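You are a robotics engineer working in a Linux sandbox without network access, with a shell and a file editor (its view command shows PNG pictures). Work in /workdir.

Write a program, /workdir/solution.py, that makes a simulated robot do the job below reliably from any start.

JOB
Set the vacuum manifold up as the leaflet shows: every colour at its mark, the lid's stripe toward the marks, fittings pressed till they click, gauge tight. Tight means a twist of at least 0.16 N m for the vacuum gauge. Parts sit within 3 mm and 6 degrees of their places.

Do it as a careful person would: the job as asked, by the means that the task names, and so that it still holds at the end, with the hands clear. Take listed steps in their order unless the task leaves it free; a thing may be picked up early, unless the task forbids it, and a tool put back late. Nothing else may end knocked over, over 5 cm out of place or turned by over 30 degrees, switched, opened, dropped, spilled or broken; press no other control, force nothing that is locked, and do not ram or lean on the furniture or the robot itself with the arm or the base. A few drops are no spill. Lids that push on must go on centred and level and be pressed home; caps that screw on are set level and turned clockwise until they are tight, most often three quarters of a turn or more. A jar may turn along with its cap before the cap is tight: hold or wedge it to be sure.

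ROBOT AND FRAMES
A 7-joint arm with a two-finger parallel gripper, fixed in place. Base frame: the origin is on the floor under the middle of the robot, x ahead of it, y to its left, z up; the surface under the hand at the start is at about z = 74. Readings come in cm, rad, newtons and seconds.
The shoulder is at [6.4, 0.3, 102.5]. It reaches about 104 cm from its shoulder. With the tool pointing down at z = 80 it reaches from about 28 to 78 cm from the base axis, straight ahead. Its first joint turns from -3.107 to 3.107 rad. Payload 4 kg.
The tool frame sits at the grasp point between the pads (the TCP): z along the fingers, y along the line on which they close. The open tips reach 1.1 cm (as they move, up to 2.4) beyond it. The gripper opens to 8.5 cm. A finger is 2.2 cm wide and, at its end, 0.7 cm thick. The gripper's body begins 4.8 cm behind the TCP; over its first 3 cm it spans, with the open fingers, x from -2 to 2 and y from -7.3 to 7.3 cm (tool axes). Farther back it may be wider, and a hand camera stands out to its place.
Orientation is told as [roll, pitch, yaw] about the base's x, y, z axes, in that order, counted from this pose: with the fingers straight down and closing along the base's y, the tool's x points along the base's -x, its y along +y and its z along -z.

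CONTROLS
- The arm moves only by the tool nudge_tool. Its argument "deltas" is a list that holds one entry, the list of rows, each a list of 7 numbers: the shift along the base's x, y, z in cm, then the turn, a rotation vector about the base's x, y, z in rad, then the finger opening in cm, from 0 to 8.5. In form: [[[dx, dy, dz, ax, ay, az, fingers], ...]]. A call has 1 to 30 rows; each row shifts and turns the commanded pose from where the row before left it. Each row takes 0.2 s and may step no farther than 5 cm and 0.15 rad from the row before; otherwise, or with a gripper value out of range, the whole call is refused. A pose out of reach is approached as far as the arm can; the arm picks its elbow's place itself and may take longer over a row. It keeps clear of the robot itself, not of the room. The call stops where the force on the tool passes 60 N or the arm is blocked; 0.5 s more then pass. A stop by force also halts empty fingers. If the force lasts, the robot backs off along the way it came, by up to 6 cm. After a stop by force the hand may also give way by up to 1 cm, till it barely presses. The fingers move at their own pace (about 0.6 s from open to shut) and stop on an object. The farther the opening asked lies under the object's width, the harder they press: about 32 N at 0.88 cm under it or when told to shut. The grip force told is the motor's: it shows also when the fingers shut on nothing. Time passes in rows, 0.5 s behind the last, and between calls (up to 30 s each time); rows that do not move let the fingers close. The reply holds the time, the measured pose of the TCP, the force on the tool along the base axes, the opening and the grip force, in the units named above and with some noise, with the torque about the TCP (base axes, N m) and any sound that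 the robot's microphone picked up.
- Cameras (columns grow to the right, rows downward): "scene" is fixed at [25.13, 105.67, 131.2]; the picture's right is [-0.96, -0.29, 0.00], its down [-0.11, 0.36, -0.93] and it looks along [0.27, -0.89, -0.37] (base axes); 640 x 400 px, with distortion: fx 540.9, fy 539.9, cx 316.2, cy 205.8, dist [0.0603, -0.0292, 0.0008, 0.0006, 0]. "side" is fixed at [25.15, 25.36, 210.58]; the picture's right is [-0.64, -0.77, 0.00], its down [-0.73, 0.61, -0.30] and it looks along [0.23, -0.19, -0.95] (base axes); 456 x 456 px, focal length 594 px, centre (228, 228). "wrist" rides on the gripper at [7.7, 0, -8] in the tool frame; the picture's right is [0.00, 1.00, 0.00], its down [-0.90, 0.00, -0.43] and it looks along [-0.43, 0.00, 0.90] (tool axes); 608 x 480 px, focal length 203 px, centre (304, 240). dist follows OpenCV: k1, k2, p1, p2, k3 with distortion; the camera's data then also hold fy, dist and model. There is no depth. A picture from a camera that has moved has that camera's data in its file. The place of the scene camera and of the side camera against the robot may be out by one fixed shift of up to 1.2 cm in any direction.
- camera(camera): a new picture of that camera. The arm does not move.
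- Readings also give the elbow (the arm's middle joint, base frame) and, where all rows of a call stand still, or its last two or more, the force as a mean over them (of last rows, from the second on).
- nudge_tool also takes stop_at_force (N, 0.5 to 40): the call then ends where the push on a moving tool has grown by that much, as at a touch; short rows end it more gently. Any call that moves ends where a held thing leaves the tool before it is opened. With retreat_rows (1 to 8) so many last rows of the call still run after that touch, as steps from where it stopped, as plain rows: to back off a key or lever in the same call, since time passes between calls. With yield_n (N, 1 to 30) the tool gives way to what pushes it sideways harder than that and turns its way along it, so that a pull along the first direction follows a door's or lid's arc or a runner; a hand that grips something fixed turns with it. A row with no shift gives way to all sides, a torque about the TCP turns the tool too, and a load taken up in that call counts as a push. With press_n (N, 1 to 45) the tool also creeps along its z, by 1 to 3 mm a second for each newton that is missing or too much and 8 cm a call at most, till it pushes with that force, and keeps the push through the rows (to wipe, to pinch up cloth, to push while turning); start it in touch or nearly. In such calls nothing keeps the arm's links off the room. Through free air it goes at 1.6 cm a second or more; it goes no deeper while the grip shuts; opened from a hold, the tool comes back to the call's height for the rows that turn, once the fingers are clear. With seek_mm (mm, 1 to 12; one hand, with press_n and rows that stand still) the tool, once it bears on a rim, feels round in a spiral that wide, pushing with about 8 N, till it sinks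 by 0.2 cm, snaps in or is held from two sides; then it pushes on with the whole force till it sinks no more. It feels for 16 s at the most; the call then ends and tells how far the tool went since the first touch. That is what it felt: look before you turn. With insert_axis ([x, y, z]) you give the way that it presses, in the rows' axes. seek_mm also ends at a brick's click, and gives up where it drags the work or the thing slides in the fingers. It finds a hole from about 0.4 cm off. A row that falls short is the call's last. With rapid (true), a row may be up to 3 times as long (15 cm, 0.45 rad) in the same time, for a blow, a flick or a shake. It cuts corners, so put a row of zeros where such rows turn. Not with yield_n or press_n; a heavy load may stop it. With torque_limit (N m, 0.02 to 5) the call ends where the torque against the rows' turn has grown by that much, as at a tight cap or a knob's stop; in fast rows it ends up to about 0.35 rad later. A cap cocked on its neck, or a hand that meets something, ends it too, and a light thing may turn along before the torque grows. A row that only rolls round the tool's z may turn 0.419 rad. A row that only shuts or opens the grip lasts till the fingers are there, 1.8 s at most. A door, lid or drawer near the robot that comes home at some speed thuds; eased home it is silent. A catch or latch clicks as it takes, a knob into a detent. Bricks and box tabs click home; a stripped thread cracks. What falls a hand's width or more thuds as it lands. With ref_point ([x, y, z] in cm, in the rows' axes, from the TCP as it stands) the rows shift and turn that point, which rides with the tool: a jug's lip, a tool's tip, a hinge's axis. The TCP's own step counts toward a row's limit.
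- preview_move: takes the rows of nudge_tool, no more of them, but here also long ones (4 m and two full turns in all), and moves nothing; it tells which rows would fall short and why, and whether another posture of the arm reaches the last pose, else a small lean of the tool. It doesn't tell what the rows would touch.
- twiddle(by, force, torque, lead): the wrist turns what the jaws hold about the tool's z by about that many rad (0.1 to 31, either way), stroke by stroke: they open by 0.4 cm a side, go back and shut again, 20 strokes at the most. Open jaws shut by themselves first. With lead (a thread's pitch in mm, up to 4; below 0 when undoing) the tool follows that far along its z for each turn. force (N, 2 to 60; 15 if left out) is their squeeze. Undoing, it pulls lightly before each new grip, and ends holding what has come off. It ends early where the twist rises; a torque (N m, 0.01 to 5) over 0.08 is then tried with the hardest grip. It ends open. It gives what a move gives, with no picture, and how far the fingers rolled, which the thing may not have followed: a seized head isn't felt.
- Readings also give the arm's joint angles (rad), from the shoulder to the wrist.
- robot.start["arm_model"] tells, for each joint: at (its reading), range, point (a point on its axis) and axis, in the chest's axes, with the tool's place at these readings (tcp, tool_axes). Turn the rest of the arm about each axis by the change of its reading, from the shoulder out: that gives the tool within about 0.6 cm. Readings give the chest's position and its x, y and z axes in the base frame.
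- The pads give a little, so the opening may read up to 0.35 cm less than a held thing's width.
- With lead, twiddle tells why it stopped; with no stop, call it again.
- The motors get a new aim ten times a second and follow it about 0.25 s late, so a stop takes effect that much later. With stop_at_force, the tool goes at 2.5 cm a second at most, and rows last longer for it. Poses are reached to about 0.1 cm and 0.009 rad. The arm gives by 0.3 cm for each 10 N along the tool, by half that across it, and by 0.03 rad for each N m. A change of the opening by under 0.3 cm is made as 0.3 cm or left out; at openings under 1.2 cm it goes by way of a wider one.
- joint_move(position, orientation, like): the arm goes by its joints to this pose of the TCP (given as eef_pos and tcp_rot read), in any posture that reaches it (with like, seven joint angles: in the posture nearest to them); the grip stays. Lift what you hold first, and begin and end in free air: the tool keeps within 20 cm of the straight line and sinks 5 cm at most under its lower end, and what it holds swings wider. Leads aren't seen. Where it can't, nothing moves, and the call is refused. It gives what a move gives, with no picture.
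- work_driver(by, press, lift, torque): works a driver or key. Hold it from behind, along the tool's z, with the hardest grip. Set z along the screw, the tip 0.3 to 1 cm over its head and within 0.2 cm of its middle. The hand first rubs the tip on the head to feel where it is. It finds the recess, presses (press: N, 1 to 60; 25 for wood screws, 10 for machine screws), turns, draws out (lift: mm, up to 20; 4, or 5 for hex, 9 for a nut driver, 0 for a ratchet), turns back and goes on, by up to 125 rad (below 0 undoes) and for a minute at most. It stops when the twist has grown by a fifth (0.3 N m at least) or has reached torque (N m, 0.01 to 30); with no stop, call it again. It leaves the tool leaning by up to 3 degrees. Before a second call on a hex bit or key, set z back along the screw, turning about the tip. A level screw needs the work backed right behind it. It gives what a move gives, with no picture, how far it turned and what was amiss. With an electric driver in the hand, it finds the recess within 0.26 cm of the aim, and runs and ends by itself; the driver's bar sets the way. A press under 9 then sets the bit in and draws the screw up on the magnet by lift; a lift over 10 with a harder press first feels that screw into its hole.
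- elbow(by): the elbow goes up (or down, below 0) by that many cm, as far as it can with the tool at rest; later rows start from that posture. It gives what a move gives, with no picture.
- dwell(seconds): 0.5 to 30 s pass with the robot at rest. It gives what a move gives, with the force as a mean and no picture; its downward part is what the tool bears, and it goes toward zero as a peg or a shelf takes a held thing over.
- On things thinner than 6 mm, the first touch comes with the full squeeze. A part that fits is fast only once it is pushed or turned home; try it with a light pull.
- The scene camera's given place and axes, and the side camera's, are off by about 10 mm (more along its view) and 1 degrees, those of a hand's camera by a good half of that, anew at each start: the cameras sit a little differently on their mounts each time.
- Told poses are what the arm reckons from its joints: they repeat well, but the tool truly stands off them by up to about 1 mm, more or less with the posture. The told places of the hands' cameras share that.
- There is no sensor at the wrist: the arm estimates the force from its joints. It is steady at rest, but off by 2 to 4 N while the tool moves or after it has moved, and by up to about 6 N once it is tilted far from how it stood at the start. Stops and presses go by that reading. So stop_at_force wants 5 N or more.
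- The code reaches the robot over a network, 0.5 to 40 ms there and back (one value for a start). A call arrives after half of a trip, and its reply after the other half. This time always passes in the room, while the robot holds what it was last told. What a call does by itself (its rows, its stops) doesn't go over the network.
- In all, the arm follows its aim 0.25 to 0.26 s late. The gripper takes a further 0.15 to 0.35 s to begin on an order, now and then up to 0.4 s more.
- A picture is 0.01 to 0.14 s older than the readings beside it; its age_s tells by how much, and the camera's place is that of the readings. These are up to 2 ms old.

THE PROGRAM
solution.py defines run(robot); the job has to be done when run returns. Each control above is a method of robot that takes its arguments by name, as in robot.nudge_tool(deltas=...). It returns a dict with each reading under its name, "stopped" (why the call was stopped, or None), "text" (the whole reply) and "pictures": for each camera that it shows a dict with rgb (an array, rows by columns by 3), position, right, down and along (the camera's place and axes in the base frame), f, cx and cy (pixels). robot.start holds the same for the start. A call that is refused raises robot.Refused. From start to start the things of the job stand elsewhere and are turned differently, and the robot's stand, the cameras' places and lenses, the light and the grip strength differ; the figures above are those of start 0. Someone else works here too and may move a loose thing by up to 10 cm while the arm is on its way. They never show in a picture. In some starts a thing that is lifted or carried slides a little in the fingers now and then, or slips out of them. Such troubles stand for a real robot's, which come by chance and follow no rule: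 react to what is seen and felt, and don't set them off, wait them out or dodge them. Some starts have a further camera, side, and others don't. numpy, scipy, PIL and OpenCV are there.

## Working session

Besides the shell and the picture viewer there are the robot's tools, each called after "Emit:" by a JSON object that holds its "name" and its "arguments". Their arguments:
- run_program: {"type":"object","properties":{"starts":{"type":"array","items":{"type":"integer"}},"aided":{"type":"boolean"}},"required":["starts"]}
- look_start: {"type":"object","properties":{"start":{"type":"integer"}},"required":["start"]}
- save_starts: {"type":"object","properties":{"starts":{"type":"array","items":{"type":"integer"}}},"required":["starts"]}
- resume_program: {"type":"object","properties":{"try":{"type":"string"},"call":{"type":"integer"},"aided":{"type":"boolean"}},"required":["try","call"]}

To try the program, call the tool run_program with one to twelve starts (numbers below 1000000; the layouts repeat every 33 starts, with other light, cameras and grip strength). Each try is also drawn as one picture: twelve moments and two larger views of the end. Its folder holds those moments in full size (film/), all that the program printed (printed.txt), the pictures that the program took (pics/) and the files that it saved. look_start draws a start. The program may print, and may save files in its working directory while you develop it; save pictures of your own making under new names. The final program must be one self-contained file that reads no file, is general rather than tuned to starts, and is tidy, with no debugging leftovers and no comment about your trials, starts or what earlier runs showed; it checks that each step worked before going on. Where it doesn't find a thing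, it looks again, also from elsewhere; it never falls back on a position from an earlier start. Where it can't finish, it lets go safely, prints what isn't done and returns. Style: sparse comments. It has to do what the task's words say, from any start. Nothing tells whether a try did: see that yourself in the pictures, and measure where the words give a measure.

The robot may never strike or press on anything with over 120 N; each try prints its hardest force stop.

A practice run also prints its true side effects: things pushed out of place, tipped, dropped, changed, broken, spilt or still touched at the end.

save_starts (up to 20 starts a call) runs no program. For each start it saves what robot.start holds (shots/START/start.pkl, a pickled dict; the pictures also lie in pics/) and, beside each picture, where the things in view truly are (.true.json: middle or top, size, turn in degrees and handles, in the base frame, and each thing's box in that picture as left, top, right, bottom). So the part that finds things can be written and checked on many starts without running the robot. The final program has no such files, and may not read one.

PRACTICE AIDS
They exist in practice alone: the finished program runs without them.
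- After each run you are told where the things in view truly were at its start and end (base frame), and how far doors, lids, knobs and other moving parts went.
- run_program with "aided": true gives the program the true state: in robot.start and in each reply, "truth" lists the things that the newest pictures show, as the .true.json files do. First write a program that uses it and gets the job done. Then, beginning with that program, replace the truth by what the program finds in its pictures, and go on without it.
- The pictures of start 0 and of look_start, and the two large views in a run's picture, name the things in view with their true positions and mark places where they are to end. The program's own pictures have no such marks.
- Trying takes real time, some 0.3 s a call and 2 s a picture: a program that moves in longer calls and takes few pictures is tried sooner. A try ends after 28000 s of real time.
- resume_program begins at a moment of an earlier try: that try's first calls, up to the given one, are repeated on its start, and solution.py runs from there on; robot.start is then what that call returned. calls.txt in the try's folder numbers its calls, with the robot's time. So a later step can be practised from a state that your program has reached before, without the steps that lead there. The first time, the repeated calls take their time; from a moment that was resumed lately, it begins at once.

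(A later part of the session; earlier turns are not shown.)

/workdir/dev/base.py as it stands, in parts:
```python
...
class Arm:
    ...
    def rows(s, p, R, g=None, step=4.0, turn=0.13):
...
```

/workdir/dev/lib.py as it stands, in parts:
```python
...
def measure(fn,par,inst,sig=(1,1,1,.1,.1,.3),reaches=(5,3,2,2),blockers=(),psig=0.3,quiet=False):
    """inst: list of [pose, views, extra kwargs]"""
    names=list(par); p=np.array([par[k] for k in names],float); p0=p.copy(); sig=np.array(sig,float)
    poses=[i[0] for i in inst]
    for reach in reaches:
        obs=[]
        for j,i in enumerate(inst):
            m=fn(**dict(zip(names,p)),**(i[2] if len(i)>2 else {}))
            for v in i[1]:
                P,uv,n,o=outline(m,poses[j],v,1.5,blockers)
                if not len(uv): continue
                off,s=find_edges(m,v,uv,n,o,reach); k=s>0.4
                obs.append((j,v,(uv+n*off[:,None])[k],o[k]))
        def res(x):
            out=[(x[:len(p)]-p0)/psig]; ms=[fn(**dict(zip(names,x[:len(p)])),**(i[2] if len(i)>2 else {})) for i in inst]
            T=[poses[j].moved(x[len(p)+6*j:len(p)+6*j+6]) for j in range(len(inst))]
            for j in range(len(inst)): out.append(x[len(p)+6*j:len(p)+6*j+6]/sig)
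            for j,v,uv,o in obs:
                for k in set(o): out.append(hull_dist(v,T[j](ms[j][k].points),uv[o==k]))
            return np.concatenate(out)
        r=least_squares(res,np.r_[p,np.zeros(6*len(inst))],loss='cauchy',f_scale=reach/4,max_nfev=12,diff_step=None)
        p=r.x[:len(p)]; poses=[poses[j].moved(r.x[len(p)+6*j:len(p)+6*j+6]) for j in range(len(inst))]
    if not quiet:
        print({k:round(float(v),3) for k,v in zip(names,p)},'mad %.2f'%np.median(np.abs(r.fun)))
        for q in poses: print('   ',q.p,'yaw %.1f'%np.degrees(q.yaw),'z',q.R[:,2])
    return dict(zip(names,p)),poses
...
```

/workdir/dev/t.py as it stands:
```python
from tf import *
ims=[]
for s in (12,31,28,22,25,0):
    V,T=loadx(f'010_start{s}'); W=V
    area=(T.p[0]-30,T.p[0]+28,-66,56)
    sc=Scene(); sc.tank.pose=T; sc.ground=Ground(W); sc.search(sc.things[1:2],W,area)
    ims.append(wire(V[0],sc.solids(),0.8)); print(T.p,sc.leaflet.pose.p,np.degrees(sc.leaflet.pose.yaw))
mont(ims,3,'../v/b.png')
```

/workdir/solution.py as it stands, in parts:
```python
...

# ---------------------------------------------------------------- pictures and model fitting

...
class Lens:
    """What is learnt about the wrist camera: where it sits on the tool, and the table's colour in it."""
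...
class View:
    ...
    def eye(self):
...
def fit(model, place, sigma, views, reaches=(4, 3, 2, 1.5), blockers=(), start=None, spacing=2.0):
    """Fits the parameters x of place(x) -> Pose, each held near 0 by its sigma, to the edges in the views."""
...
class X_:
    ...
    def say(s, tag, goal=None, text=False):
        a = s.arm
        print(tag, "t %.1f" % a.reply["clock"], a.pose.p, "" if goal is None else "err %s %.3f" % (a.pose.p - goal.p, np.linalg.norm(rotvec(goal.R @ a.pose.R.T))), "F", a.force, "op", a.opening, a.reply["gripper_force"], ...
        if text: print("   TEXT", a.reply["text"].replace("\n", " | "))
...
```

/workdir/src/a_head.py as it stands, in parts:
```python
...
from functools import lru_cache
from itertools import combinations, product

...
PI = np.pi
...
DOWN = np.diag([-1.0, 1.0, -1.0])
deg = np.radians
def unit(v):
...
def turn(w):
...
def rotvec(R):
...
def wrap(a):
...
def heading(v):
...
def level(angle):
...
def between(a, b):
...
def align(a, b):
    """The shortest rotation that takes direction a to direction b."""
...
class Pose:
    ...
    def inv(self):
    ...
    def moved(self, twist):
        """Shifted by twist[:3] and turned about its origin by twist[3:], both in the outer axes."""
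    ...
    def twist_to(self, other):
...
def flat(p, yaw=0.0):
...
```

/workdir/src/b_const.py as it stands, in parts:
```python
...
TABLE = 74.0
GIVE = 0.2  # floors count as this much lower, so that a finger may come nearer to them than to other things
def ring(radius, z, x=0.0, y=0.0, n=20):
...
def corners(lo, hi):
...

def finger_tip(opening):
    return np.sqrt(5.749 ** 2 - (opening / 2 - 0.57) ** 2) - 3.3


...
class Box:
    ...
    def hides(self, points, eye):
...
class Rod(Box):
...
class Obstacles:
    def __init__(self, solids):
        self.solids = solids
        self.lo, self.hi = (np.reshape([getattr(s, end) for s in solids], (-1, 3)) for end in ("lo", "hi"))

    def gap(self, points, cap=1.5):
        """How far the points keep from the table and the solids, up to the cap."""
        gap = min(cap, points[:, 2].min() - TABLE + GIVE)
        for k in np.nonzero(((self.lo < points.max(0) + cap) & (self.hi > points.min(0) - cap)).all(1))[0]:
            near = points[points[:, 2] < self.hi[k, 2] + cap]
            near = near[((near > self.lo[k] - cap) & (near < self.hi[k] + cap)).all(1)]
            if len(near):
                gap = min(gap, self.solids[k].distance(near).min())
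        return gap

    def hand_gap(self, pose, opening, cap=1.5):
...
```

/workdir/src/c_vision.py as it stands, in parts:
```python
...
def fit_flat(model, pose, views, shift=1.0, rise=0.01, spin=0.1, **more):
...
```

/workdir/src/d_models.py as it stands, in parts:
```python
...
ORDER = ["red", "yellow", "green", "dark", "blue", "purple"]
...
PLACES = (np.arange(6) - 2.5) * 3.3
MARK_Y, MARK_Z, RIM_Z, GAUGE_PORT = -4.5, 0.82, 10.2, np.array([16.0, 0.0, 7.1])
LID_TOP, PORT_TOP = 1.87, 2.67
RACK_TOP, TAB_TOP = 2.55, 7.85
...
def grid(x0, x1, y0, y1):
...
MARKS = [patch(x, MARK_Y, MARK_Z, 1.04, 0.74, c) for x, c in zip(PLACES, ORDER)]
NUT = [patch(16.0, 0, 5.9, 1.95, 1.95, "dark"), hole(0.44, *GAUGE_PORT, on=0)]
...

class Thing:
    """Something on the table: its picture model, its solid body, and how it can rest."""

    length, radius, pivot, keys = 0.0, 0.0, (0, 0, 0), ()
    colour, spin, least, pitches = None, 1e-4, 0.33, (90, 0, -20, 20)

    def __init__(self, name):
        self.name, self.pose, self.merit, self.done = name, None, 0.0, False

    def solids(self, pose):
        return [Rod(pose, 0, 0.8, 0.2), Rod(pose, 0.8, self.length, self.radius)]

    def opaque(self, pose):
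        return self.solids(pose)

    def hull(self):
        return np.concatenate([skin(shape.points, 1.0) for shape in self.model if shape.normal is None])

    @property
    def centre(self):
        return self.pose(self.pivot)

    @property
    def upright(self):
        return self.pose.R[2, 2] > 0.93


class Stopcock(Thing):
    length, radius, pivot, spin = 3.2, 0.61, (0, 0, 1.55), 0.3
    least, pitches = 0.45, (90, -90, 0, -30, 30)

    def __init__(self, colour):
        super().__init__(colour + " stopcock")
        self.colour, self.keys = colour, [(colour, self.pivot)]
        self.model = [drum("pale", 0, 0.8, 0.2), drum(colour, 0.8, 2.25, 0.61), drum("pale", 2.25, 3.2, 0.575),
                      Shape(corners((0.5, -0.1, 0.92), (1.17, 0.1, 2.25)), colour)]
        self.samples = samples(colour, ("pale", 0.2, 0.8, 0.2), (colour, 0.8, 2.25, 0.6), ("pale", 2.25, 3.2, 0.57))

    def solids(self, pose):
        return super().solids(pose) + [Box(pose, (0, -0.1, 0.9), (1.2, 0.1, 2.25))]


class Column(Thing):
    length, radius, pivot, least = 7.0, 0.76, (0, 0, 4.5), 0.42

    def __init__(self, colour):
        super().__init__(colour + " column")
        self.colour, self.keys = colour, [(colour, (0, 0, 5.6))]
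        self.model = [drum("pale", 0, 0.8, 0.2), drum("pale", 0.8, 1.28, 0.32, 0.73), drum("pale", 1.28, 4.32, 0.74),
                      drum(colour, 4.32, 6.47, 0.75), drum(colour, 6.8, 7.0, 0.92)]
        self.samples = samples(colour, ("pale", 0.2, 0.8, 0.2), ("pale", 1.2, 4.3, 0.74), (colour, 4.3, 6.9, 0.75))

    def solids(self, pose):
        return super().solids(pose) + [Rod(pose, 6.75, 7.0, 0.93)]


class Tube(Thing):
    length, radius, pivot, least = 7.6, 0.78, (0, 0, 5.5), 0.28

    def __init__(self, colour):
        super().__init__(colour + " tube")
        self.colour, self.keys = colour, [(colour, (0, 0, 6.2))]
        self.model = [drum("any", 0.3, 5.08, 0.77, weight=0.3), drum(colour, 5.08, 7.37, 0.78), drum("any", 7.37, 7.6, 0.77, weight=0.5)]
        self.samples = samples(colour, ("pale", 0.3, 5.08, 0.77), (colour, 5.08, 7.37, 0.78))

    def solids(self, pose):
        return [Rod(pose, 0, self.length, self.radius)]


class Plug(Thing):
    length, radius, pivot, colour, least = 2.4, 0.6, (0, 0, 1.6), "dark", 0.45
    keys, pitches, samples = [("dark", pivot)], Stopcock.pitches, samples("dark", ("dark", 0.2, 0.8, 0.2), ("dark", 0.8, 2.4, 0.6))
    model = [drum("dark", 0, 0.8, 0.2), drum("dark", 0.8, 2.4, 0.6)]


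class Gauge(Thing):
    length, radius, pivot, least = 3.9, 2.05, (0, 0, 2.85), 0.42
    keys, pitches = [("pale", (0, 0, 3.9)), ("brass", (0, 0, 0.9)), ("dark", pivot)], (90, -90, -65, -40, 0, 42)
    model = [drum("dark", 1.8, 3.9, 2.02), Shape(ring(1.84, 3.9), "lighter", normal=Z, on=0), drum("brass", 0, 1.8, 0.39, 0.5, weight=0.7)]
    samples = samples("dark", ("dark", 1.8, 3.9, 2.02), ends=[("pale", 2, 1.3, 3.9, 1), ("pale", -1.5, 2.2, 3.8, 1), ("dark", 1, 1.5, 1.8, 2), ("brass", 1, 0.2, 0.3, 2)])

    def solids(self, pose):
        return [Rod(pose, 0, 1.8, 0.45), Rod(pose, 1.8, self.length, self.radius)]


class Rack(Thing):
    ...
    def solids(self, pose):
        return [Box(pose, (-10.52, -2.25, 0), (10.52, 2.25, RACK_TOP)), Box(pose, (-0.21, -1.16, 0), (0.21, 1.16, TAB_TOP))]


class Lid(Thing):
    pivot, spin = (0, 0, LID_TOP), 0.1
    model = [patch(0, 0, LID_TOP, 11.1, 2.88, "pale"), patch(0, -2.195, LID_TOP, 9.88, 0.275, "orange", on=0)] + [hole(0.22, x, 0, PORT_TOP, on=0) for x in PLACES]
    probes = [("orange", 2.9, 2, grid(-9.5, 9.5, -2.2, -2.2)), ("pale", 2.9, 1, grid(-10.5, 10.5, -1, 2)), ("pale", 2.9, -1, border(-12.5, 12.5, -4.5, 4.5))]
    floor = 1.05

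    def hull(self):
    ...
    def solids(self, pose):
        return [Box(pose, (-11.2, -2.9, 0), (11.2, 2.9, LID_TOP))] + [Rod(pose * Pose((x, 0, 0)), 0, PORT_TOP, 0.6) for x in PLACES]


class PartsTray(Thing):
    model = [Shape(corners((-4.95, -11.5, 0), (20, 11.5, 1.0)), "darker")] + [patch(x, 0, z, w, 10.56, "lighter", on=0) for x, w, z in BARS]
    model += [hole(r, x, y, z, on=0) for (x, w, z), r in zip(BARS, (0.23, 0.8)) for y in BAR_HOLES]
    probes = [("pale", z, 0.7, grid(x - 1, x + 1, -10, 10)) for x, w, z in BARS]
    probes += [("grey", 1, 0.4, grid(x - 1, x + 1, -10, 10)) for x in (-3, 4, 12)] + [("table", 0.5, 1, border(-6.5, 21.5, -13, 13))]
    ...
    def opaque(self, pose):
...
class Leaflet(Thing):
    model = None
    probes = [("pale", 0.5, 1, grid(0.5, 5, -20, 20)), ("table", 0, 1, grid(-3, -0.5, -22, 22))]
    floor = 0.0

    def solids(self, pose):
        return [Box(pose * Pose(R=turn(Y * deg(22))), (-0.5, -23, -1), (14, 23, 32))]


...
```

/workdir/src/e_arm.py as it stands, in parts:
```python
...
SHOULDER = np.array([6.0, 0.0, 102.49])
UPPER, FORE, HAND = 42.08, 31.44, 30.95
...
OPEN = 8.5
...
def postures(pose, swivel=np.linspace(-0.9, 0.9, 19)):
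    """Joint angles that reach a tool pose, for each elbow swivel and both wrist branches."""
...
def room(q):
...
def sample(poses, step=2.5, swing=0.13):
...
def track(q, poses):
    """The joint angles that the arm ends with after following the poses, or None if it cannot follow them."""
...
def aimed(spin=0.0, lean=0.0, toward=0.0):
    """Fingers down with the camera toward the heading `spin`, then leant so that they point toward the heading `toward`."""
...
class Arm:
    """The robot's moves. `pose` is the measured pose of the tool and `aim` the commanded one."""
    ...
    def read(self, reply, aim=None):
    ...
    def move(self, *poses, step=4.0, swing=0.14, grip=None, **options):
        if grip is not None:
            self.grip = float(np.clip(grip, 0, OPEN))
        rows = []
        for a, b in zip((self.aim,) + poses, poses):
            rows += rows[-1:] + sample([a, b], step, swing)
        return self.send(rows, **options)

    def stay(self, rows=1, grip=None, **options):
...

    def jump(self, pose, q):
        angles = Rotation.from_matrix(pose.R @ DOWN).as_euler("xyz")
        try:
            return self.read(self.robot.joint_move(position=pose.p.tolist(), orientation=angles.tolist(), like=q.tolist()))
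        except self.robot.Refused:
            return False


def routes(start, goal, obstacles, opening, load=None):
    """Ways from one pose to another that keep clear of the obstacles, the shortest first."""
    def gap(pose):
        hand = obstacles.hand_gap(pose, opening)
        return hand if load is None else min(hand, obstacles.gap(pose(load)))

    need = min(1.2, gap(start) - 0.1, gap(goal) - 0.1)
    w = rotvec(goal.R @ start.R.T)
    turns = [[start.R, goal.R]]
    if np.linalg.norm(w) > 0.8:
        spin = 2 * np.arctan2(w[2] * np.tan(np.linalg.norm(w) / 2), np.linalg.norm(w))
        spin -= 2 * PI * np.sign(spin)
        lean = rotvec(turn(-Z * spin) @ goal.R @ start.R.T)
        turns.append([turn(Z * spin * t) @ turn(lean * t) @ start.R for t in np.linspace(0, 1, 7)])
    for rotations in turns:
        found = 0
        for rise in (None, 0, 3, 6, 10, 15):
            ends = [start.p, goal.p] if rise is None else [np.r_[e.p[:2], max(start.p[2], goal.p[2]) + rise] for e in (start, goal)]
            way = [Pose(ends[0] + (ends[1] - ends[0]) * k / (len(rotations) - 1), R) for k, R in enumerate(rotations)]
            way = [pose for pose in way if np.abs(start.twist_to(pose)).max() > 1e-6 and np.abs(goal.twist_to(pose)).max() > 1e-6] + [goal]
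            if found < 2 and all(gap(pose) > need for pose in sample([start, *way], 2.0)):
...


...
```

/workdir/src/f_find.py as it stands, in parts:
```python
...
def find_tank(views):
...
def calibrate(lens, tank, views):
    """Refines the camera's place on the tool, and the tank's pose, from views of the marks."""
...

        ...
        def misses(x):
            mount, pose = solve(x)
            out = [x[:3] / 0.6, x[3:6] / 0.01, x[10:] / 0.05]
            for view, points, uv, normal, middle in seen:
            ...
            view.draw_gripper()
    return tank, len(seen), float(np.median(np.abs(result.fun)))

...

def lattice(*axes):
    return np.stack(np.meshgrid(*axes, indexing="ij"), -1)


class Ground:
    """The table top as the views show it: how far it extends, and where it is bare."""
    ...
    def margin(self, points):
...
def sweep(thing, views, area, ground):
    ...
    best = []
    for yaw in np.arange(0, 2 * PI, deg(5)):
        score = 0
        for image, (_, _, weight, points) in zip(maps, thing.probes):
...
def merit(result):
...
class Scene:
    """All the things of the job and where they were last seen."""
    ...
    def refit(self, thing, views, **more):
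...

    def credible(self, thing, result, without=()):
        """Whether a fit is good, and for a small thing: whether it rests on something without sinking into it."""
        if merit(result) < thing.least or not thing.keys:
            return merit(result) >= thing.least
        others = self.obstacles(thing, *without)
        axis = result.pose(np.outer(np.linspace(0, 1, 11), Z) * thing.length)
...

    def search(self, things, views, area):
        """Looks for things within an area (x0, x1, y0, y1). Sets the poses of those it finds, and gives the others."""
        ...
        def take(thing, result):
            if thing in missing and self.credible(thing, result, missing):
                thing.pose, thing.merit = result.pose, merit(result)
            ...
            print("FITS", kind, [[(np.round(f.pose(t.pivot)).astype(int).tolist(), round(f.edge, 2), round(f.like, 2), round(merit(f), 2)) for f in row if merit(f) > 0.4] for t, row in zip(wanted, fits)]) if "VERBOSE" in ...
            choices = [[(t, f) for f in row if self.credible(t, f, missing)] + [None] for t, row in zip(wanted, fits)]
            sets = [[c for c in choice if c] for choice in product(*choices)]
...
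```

View /workdir/v/b.png

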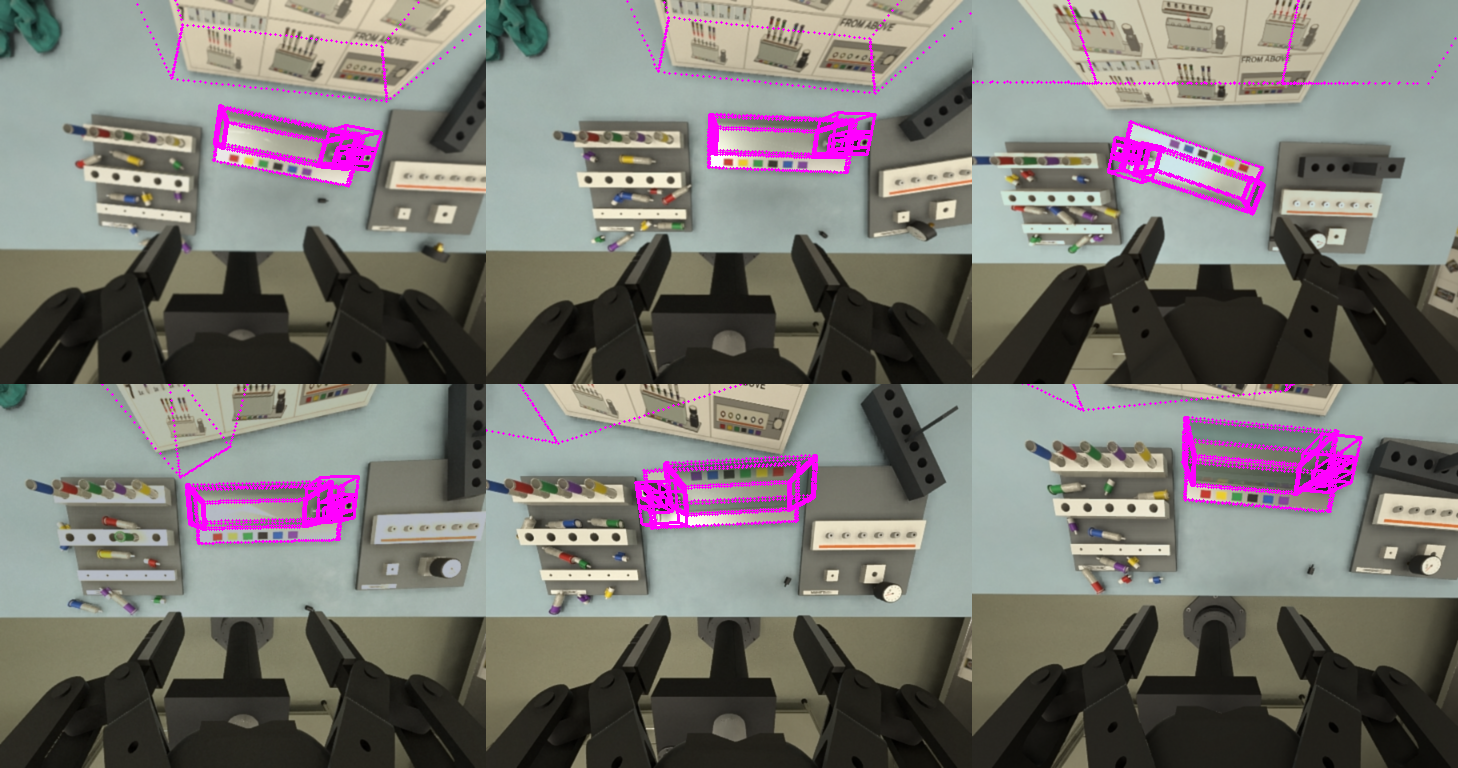

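```bash
cd /workdir; python3 - <<'E'
s=open('src/f_find.py').read()
s=s.replace("    for yaw in np.arange(0, 2 * PI, deg(5)):\n        score = 0","    for yaw in deg(np.arange(-thing.facing, thing.facing, 5)):\n        score = 0")
s=s.replace("def search(self, things, views, area):","def search(self, things, views, area, keen=0.0):")
s=s.replace("if thing in missing and self.credible(thing, result, missing):","if thing in missing and self.credible(thing, result, missing, keen):")
s=s.replace("if self.credible(t, f, missing)]","if self.credible(t, f, missing, keen)]")
s=s.replace("def credible(self, thing, result, without=()):","def credible(self, thing, result, without=(), keen=0.0):")
s=s.replace('''        if merit(result) < thing.least or not thing.keys:
            return merit(result) >= thing.least
''','''        good = merit(result) > thing.least - keen
        if not good or not thing.keys:
            return good
''')
s=s.replace("out = [x[:3] / 0.6, x[3:6] / 0.01, x[10:] / 0.05]","out = [x[:3] / 0.6, x[3:6] / 0.01, x[10:] / 0.05, [(pose.p[2] - TABLE) / 0.02]]")
open('src/f_find.py','w').write(s)

s=open('src/d_models.py').read()
s=s.replace("colour, spin, least, pitches = None, 1e-4, 0.33, (90, 0, -20, 20)","colour, spin, least, pitches, facing = None, 1e-4, 0.33, (90, 0, -20, 20), 180")
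s=s.replace('''    model = None
    probes = [("pale", 0.5, 1, grid(0.5, 5, -20, 20)), ("table", 0, 1, grid(-3, -0.5, -22, 22))]
    floor = 0.0''','''    model, floor, facing = None, 0.0, 45
    probes = [("pale", 0.5, 1, grid(0.5, 8, -20, 20)), ("table", 0, 1, grid(-3, -0.5, -22, 22)), ("table", 0, -1, grid(0.5, 8, -20, 20))]''')
# grips
s=s.replace('''    @property
    def centre(self):''','''    def ledges(self):
        """Points that stand out from the grip zone and must stay out from between the pads."""
        return np.zeros((0, 3))

    def grips(self):
        """Ways to take a round thing across its axis, with the hand toward its top."""
        return round_grips(self, self.lows, self.high)

    def spare_grips(self):
        """Further ways to take it, good enough to lay it elsewhere."""
        lows = [self.length - self.high + 0.2] + list(np.arange(self.length - self.high + 1, self.length - 2.5, 1.2))
        over = Pose((0, 0, self.length), DOWN)
        return round_grips(self, lows, self.length - 0.9, over) + lengthwise_grips(self) + self.grips()

    @property
    def centre(self):''')
s=s.replace("    length, radius, pivot, spin = 3.2, 0.61, (0, 0, 1.55), 0.3\n","    length, radius, pivot, spin = 3.2, 0.61, (0, 0, 1.55), 0.3\n    width, lows, high = 1.15, (2.32,), 3.2\n")
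s=s.replace('''[Box(pose, (0, -0.1, 0.9), (1.2, 0.1, 2.25))]
''','''[Box(pose, (0, -0.1, 0.9), (1.2, 0.1, 2.25))]

    def ledges(self):
        return lattice([0.8, 1.17], [0], [0.95, 1.4, 1.85, 2.25]).reshape(-1, 3)
''')
s=s.replace("    length, radius, pivot, least = 7.0, 0.76, (0, 0, 4.5), 0.42\n","    length, radius, pivot, least = 7.0, 0.76, (0, 0, 4.5), 0.42\n    width, lows, high = 1.5, (3.4, 4.2, 2.6, 4.9, 1.8), 6.8\n")
s=s.replace('''[Rod(pose, 6.75, 7.0, 0.93)]
''','''[Rod(pose, 6.75, 7.0, 0.93)]

    def ledges(self):
        return ring(0.92, 6.8)
''')
s=s.replace("    length, radius, pivot, least = 7.6, 0.78, (0, 0, 5.5), 0.28\n","    length, radius, pivot, least = 7.6, 0.78, (0, 0, 5.5), 0.28\n    width, lows, high = 1.56, (6.3, 5.5, 4.5), 7.6\n")
s=s.replace('''"dark", 0.45
''','''"dark", 0.45
    width, lows, high = 1.2, (1.35, 1.6), 2.4
''')
s=s.replace("    length, radius, pivot, least = 3.9, 2.05, (0, 0, 2.85), 0.42\n","    length, radius, pivot, least = 3.9, 2.05, (0, 0, 2.85), 0.42\n    width, lows, high = 4.15, (2.0, 2.6), 3.9\n")
s=s.replace('''Box(pose, (-0.21, -1.16, 0), (0.21, 1.16, TAB_TOP))]
''','''Box(pose, (-0.21, -1.16, 0), (0.21, 1.16, TAB_TOP))]

    def grips(self):
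        return flat_grips(X, 0.41, [(0, 0, TAB_TOP - 1.1)])

    def spare_grips(self):
        return self.grips() + flat_grips(Y, 4.5, [(x, 0, 1.55) for x in (-8, -5.5, -3, 3, 5.5, 8)], self.solids(Pose())[1:])
''')
s=s.replace('''[Rod(pose * Pose((x, 0, 0)), 0, PORT_TOP, 0.6) for x in PLACES]
''','''[Rod(pose * Pose((x, 0, 0)), 0, PORT_TOP, 0.6) for x in PLACES]

    def grips(self):
        return flat_grips(Y, 5.8, [(x, 0, 1.5) for x in (0, -2.5, 2.5, -5, 5)])

    spare_grips = grips
''')
a=s.index("class Thing:")
s=s[:a]+'''class Grip:
    """A way to take a thing: the tool's pose in the thing's frame, the width between the pads, and a cost."""

    def __init__(self, end, along, closing, width, cost):
        self.pose = Pose(end - finger_tip(width) * along, np.c_[np.cross(closing, along), closing, along])
        self.width, self.cost = width, cost


def round_grips(thing, lows, high, frame=Pose()):
    """Grips whose pads touch a round thing's sides from the height `low` upward."""
    up = (thing.pose * frame).R[2]
    standing = abs(up[2]) > 0.9
    rolls = [(a, 0) for a in range(0, 360, 15)] if standing else [(np.degrees(heading(up)) + a, abs(a) / 30) for a in (0, -15, 15, -30, 30)]
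    grips = []
    for (roll, roll_cost), slant, (rank, low) in product(rolls, deg([0.01, 8, 16, 25, 35, 45, 53, 60, 68, 78, 89]), enumerate(lows)):
        out, sin, cos = level(deg(roll)), np.sin(slant), np.cos(slant)
        along, across = -cos * Z - sin * out, sin * Z - cos * out
        if along @ up > -0.35:
            continue
        best = max(0.8, (1.1 + min(high - low, 1.5) / 2 * sin) * cos)
        for depth in [best] + [d for d in (thing.radius - 0.13, thing.radius - 0.26) if d < best and not standing]:
            corner = low + min(depth * sin / cos, (2.2 - depth * cos) / sin)
            touch = min(corner + depth * cos / sin, high) - low
            cost = roll_cost + 0.15 * rank + 2 * max(0, 0.5 - depth) + max(0, 1 - touch) + slant + 0.5 * max(0, 0.6 + along @ up)
            for side in (1, -1) if touch > 0.72 else ():
                end = corner * Z - depth * out - 1.1 * across
                grips.append(Grip(frame(end), frame.R @ along, frame.R @ np.cross(along, across) * side, thing.width, cost + 0.5 * sin * (side < 0)))
    ledges = thing.ledges()

    def clear(grip):
        x, y, z = np.abs(grip.pose.inv()(ledges)[:, :2]).T.tolist() + [grip.pose.inv()(ledges)[:, 2]]
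        return not np.any((np.array(x) < 1.12) & (np.array(y) > grip.width / 2 + 0.05) & (z < finger_tip(grip.width) + 0.02))

    return [grip for grip in grips if clear(grip)]


def lengthwise_grips(thing):
    up = thing.pose.R[2]
    grips = []
    for roll, offset, depth, side in product((0, -20, 20, -40, 40), (0, -0.4, 0.4, -0.7, 0.7), (0.15, 0.3), (1, -1)) if abs(up[2]) < 0.7 else ():
        along = -level(heading(up) + deg(roll))
        end = thing.length / 2 * Z + min(thing.radius - depth, 0.8) * along + offset * np.cross(Z, along)
        grips.append(Grip(end, along, Z * side, thing.length, 1.2 + abs(roll) / 60 + abs(offset) + depth))
    return grips


def flat_grips(normal, width, points, own=()):
    """Grips on two flat faces, with the pads' ends a little below the points."""
    grips = []
    for point, lean, side in product(points, deg(np.arange(-64, 65, 8)), (1, -1)):
        along = turn(normal * lean) @ -Z
        end = np.array(point) + along * (1.1 - 1.1 * abs(np.sin(lean))) / np.cos(lean)
        grips.append(Grip(end, along, normal * side, width, abs(lean) + 0.15 * abs(point[0])))
    return [grip for grip in grips if not own or Obstacles(own, -99).hand_gap(grip.pose, width + 1) > 0.3]


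'''+s[a:]
s=s.replace('''        x, y, z = np.abs(grip.pose.inv()(ledges)[:, :2]).T.tolist() + [grip.pose.inv()(ledges)[:, 2]]
        return not np.any((np.array(x) < 1.12) & (np.array(y) > grip.width / 2 + 0.05) & (z < finger_tip(grip.width) + 0.02))''','''        x, y, z = grip.pose.inv()(ledges).T
        return not np.any((abs(x) < 1.12) & (abs(y) > grip.width / 2 + 0.05) & (z < finger_tip(grip.width) + 0.02))''')
open('src/d_models.py','w').write(s)

s=open('src/b_const.py').read()
s=s.replace('''    def __init__(self, solids):
        self.solids = solids''','''    def __init__(self, solids, floor=TABLE - GIVE):
        self.solids, self.floor = solids, floor''').replace("points[:, 2].min() - TABLE + GIVE)","points[:, 2].min() - self.floor)")
s=s.replace("def finger_tip(",'''def lattice(*axes):
    return np.stack(np.meshgrid(*axes, indexing="ij"), -1)


def finger_tip(''')
open('src/b_const.py','w').write(s)
s=open('src/f_find.py').read()
s=s.replace('''def lattice(*axes):
    return np.stack(np.meshgrid(*axes, indexing="ij"), -1)


''','')
open('src/f_find.py','w').write(s)

s=open('src/e_arm.py').read()
s=s.replace("orientation=angles.tolist(), like=q.tolist()))","orientation=angles.tolist(), like=q.tolist()), pose)")
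s=s.replace('''    def jump(self''','''    def exact(self, goal):
        """The pose to command so that the measured one becomes the goal."""
        return goal.moved(self.pose.twist_to(self.aim))

    def jump(self''')
a=s.index("def routes(")
s=s[:a]+'''def reachable(pose):
    q = postures(pose, np.array([-0.5, 0, 0.5]))[0]
    return len(q) > 0 and room(q).max() > 0.12


def routes(start, goal, gap):
    """Ways from one pose to another along which gap(pose) stays safe, the shortest first."""
    need = min(1.2, gap(start) - 0.1, gap(goal) - 0.1)
    w = rotvec(goal.R @ start.R.T)
    turns = [[start.R, goal.R]]
    if np.linalg.norm(w) > 0.5:
        spin = 2 * np.arctan2(w[2] * np.tan(np.linalg.norm(w) / 2), np.linalg.norm(w))
        lean = rotvec(turn(-Z * spin) @ goal.R @ start.R.T)
        for whole in (spin, spin - 2 * PI * np.sign(spin)):
            turns.append([turn(Z * whole * t) @ turn(lean * t) @ start.R for t in np.linspace(0, 1, 7)])
        upright = [align(end.R[:, 2], -Z) @ end.R for end in (start, goal)]
        spin = rotvec(upright[1] @ upright[0].T)[2]
        for whole in (spin, spin - 2 * PI * np.sign(spin)):
            turns.append([start.R] + [turn(Z * whole * t) @ upright[0] for t in np.linspace(0, 1, 4)] + [goal.R])
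    for rotations in turns:
        ways = []
        for rise in (None, 0, 3, 6, 10, 15):
            ends = [start.p, goal.p] if rise is None else [np.r_[e.p[:2], max(start.p[2], goal.p[2]) + rise] for e in (start, goal)]
            way = [Pose(ends[0] + (ends[1] - ends[0]) * k / (len(rotations) - 1), R) for k, R in enumerate(rotations)]
            ways.append([pose for pose in way if np.abs(start.twist_to(pose)).max() > 1e-6 and np.abs(goal.twist_to(pose)).max() > 1e-6] + [goal])
        yield (way for way in ways if all(gap(pose) > need for pose in sample([start, *way], 2.0)))


def plans(q, start, goal, gap, then=()):
    """Clear ways that the arm can follow, each with the joint angles at its end and after the poses `then`."""
    ends = []
    for ways in routes(start, goal, gap):
        for way in islice(ways, 1):
            end = track(q, way)
            if end is not None and then:
                end = track(end, list(then))
            if end is not None and all(np.abs(end - other).max() > 0.5 for other in ends):
                ends.append(end)
                yield way, end


'''
s=s.replace('''        for a, b in zip((self.aim,) + poses, poses):
            rows += rows[-1:] + sample([a, b], step, swing)''','''        for before, a, b in zip((self.aim, self.aim) + poses, (self.aim,) + poses, poses):
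            corner = (a.p - before.p) @ (b.p - a.p) < 0.9 * np.linalg.norm(a.p - before.p) * np.linalg.norm(b.p - a.p)
            rows += rows[-1:] * int(corner) + sample([a, b], step, swing)''')
open('src/e_arm.py','w').write(s)
s=open('src/a_head.py').read()
s=s.replace("import combinations, product","import combinations, islice, product")
open('src/a_head.py','w').write(s)
E
cat > src/g_job.py <<'E'
# ---------------------------------------------------------------- the job

HOME = Pose((50, 0, 103), aimed(0, 0.25, 0))
LUER = 0.78


class Setback(Exception):
    """A step went wrong and has to be begun again."""


class Seat:
    """A place on a parent thing: the point where a thing's origin ends, and how deep it sinks to get there."""

    def __init__(self, parent, point, depth, yaws=deg(np.arange(0, 360, 15))):
        self.parent, self.point, self.depth, self.yaws = parent, point, depth, yaws

    @property
    def pose(self):
        return flat(self.parent.pose(self.point), self.parent.pose.yaw)

    def poses(self):
        return [self.pose * flat((0, 0, 0), yaw) for yaw in self.yaws]

    def holds(self, thing):
        off = thing.centre - self.pose(thing.pivot)
        turned = len(self.yaws) < 3 and np.abs(wrap(thing.pose.yaw - self.pose.yaw - np.array(self.yaws))).min() > 0.06
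        return thing.upright and np.hypot(*off[:2]) < 0.5 and abs(off[2]) < 0.45 and not turned


class Hand:
    """Looking, taking and carrying."""

    def __init__(self, robot):
        self.robot, self.arm, self.lens, self.scene = robot, Arm(robot), Lens(), Scene()
        self.held, self.hold, self.rounds = None, None, 0

    def look(self):
        return View(self.robot.camera(camera="wrist")["pictures"]["wrist"], self.arm.opening, self.lens)

    def clearance(self, *openings, thing=None, hold=None):
        """A function that tells how far the hand, and a thing held in it, keep from everything else."""
        obstacles = self.scene.obstacles(thing)
        load = hold(thing.hull()) if hold else None
        return lambda pose: min([obstacles.hand_gap(pose, o) for o in openings] + ([obstacles.gap(pose(load))] if hold else []))

    def move(self, *poses, **options):
        if not self.arm.move(*poses, **options):
            raise Setback(self.arm.stopped)

    def go(self, goal, grip=None, easy=False):
        """Moves to a pose by a clear way, if there is one."""
        gap = self.clearance(*{self.arm.opening, grip or self.arm.opening}, thing=self.held, hold=self.hold)
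        if reachable(goal) and gap(goal) > 0.9:
            for way, q in plans(self.arm.q, self.arm.aim, goal, gap):
                if not easy or abs(q[4]) < 1.5 and abs(q[2]) < 0.9:
                    self.move(*way, grip=grip)
                    return True
        return False

    def rise(self, height=100.0):
        for shift in (Z * (height - self.arm.aim.p[2]), Z * 0.6 * (height - self.arm.aim.p[2]) - 5 * X, 4 * Z, Z):
            if self.arm.aim.p[2] < height and track(self.arm.q, [self.arm.aim + shift]) is not None:
                self.move(self.arm.aim + shift)

    def rest(self):
        """Takes up the posture from which the table is reached best."""
        self.rise()
        self.go(Pose(HOME.p, self.arm.aim.R)) or self.go(HOME)
        q = postures(HOME, np.zeros(1))[0]
        if not self.arm.jump(HOME, q[np.abs(q[:, 4]).argmin()]):
            raise Setback("no way to the rest pose")
        self.arm.stay(2, grip=OPEN)

    def peer(self, points, eyes, costs):
        """Takes a picture of the points from the cheapest camera place that can be reached."""
        outward = heading(points.mean(0) - SHOULDER)
        turns = np.array([self.arm.aim.R] + [aimed(outward + deg(spin), deg(lean), outward) for lean in (0, 15, 30, 45) for spin in range(-150, 151, 30)])
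        rays = np.einsum("rji,epj->erpi", turns @ self.lens.mount.R, points[None] - eyes[:, None])
        u, v = np.moveaxis(rays[..., :2] / np.maximum(rays[..., 2:], 0.1), -1, 0)
        places = eyes[:, None] - turns @ self.lens.mount.p
        reach = np.linalg.norm(places - HAND * turns[:, :, 2] - SHOULDER, axis=2)
        cost = np.add.outer(costs, [0.25 * np.linalg.norm(rotvec(R @ self.arm.aim.R.T)) + 0.4 * (1 + R[2, 2]) for R in turns])
        cost += 4 * ((np.abs(u) > 1.3) | (v < -1.05) | (v > 0.12)).mean(2) + 0.3 * np.hypot(u.mean(2), v.mean(2) + 0.35) + 99 * (np.abs(reach - 49) > 22)
        for _ in range(2):
            gap, tries = self.clearance(OPEN), 0
            for e, r in zip(*np.unravel_index(np.argsort(cost, None)[:400], cost.shape)):
                pose = Pose(places[e, r], turns[r])
                if tries < 12 and cost[e, r] < 90 and gap(pose) > 1.0:
                    tries += 1
                    if self.go(pose, OPEN, easy=True):
                        return self.look()
            self.rest()
        raise Setback("no place to look from")

    def look_at(self, thing, others=()):
        """A close picture of a thing, from another side than the other views."""
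        points = thing.pose(thing.hull())
        points = points[::len(points) // 24 + 1]
        standing = bool(thing.keys) and thing.upright
        distance, tilt = (12.5, 32 if standing else 18) if thing.keys else (19, 22)
        blockers = [b for b in self.scene.blockers(thing) if b.distance(thing.centre) < 14]
        eyes, costs = [], []
        for slope, azimuth in product((10, 20, 30, 42), range(0, 360, 30)):
            ray = level(deg(azimuth)) * np.sin(deg(slope)) + Z * np.cos(deg(slope))
            hidden = np.any([b.hides(points, thing.centre + ray * distance) for b in blockers] + [np.zeros(len(points))], 0).mean()
            apart = min([np.linalg.norm(np.cross(ray, unit(v.eye.p - thing.centre))) for v in others], default=1)
            for stretch in (1, 1.25, 1.6):
                eyes.append(thing.centre + ray * distance * stretch)
                costs.append(3 * hidden + abs(slope - tilt) / 40 + 1.5 * (stretch - 1) + 4 * max(0, 0.6 - apart))
        return self.peer(points, np.array(eyes), np.array(costs))

    def look_down(self, point, height, size):
        """A picture of a square of the table, from about above it."""
        shifts = lattice([-8, -4, 0], [-3, 0, 3], [0, 3, 7]).reshape(-1, 3)
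        return self.peer(point + corners((-size, -size, 0), (size, size, 0)), point + height * Z + shifts, np.linalg.norm(shifts, axis=1) / 6)

    def area(self, centre=None, size=0):
        if centre is not None:
            return centre[0] - size, centre[0] + size, centre[1] - size, centre[1] + size
        x, y, _ = self.scene.tank.pose.p
        return x - 32, x + 30, y - 62, y + 62

    def scan(self):
        """Pictures of the whole working area; each round takes them from other places."""
        x, y, _ = self.scene.tank.pose.p + 5 * level(2.4 * self.rounds) * (self.rounds > 0)
        self.rounds += 1
        return [self.look_down(np.array((x + dx, y + dy, TABLE)), 29, 12) for dx, dy in ((-6, 40), (-4, 19), (-12, 0), (-4, -22), (0, -44))]

    def scan_tray(self):
        tray = self.scene.parts_tray.pose
        side = 1 if self.rounds % 2 else -1
        spots = [(-4, 6 * side), (4, -6 * side), (4, 6 * side), (12, 7 * side), (12, -5 * side)] + [(20, 6), (20, -6), (9, 14), (9, -14)] * (self.rounds > 1)
        return [self.look_down(tray((x, y, 1)), 19.5, 7) for x, y in spots] if tray else []

    def survey(self):
        scene = self.scene
        self.look_first()
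        marks = scene.tank.pose((0, MARK_Y, MARK_Z))
        views = self.views
        scene.ground = Ground(views)
        scene.search([scene.leaflet], views, self.area())
        for spin, lean, toward, back in ((110, 5, 0, (7, 0, 14.5)), (60, 30, 90, (4, 0, 16.5)), (-60, 30, -90, (4, 0, 16.5)), (-120, 10, 0, (7, 0, 14.5))):
            R = aimed(deg(spin), deg(lean), deg(toward))
            if self.go(Pose(marks - R @ back, R)):
                views.append(self.look())
        scene.tank.pose = calibrate(self.lens, scene.tank.pose, views)
        near = list(views)
        views += self.scan()
        scene.ground = Ground(views)
        scene.search([t for t in scene.things[1:] if not t.keys or t in scene.tubes], views, self.area())
        R = aimed(0, deg(5), 0)
        if any(self.go(Pose(marks - R @ (8, 0, height), R)) for height in range(5, 14)):
            views.append(self.look())
            scene.tank.pose = calibrate(self.lens, scene.tank.pose, near + views[-1:])
        views += self.scan_tray()
        scene.search(scene.things[1:], views, self.area(), keen=0.08)

    def look_first(self):
        View(self.robot.start["pictures"]["wrist"], self.arm.opening, self.lens)
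        self.rest()
        self.views = []
        for shift in ((0, 0, 0), (4, -14, -2), (4, 14, -2), (-6, 0, 3)):
            if self.go(HOME + shift):
                self.views.append(self.look())
                self.scene.tank.pose = find_tank(self.views)
                if self.scene.tank.pose:
                    return
        raise Setback("the tank is not to be seen")

    def confirm(self, thing, views):
        """Fits a thing and its neighbours to new views; looks round it for those that are not where they were."""
        scene, centre = self.scene, thing.centre
        lost = []
        for other in sorted((t for t in scene.things[2:] if t.pose and (t is thing or not t.done)), key=lambda t: bool(t.keys)):
            if other is thing or other.keys and np.linalg.norm(other.centre - centre) < 8 or not other.keys and other.solids(other.pose)[0].distance(centre) < 6:
                result = scene.refit(other, views, reaches=(8, 5, 3, 2, 1.5))
                log("  refit", other.name, "%.2f %d" % (result.score, result.count), result.pose(other.pivot) - other.centre)  #DBG
                if merit(result) > other.least + 0.08 and (other is thing or result.count > 120):
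                    other.pose, other.merit = result.pose, merit(result)
                elif other is thing or result.count > 200 and merit(result) < other.least - 0.1:
                    lost.append(other)
        unknown = [t for t in scene.things[2:] if t.keys and (not t.pose or t in lost or thing in lost and t.colour == thing.colour and not t.done
                                                              and np.linalg.norm(t.centre - centre) < 8)]
        wanted = [t for t in lost if not t.keys] + unknown
        missing = scene.search(wanted, views, self.area(centre, 12)) if wanted else []
        log("  searched", [t.name for t in wanted], "missing", [t.name for t in missing]) if wanted else 0  #DBG
        if thing in missing:
            thing.pose = None
        return bool(thing.pose) and np.linalg.norm(thing.centre - centre) < 2

    def find(self, thing):
        """Makes sure where a thing is now. Gives the close views that show it."""
        scene = self.scene
        for _ in range(6):
            if thing.pose:
                views = [self.look_at(thing)]
                views.append(self.look_at(thing, views))
                if self.confirm(thing, views):
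                    return views
            if not thing.pose:
                views = self.scan() + (self.scan_tray() if thing.keys else [])
                self.follow_tank(views)
                scene.search([t for t in scene.things[2:] if not t.pose or not t.done], views, self.area(), keen=0.14)
        raise Setback("not found")

    def follow_tank(self, views):
        """Moves the tank, and all that is on it, to where the views show it."""
        scene = self.scene
        result = scene.refit(scene.tank, views, reaches=(8, 5, 3, 2))
        pose = result.pose if merit(result) > 0.35 else find_tank(views)
        if pose:
            change = pose * scene.tank.pose.inv()
            for thing in [scene.tank] + [t for t in scene.things if t.done]:
                thing.pose = change * thing.pose

    def takes(self, thing, grips):
        """The grips that are clear and in reach, each with its opening and cost, the best first."""
        obstacles, out = self.scene.obstacles(thing), []
        for grip in grips:
            tool = thing.pose * grip.pose
            if 26 < np.linalg.norm(tool.p - HAND * tool.R[:, 2] - SHOULDER) < 72.3:
                options = []
                for slack in (0.35, 0.7, 1.1, 1.8):
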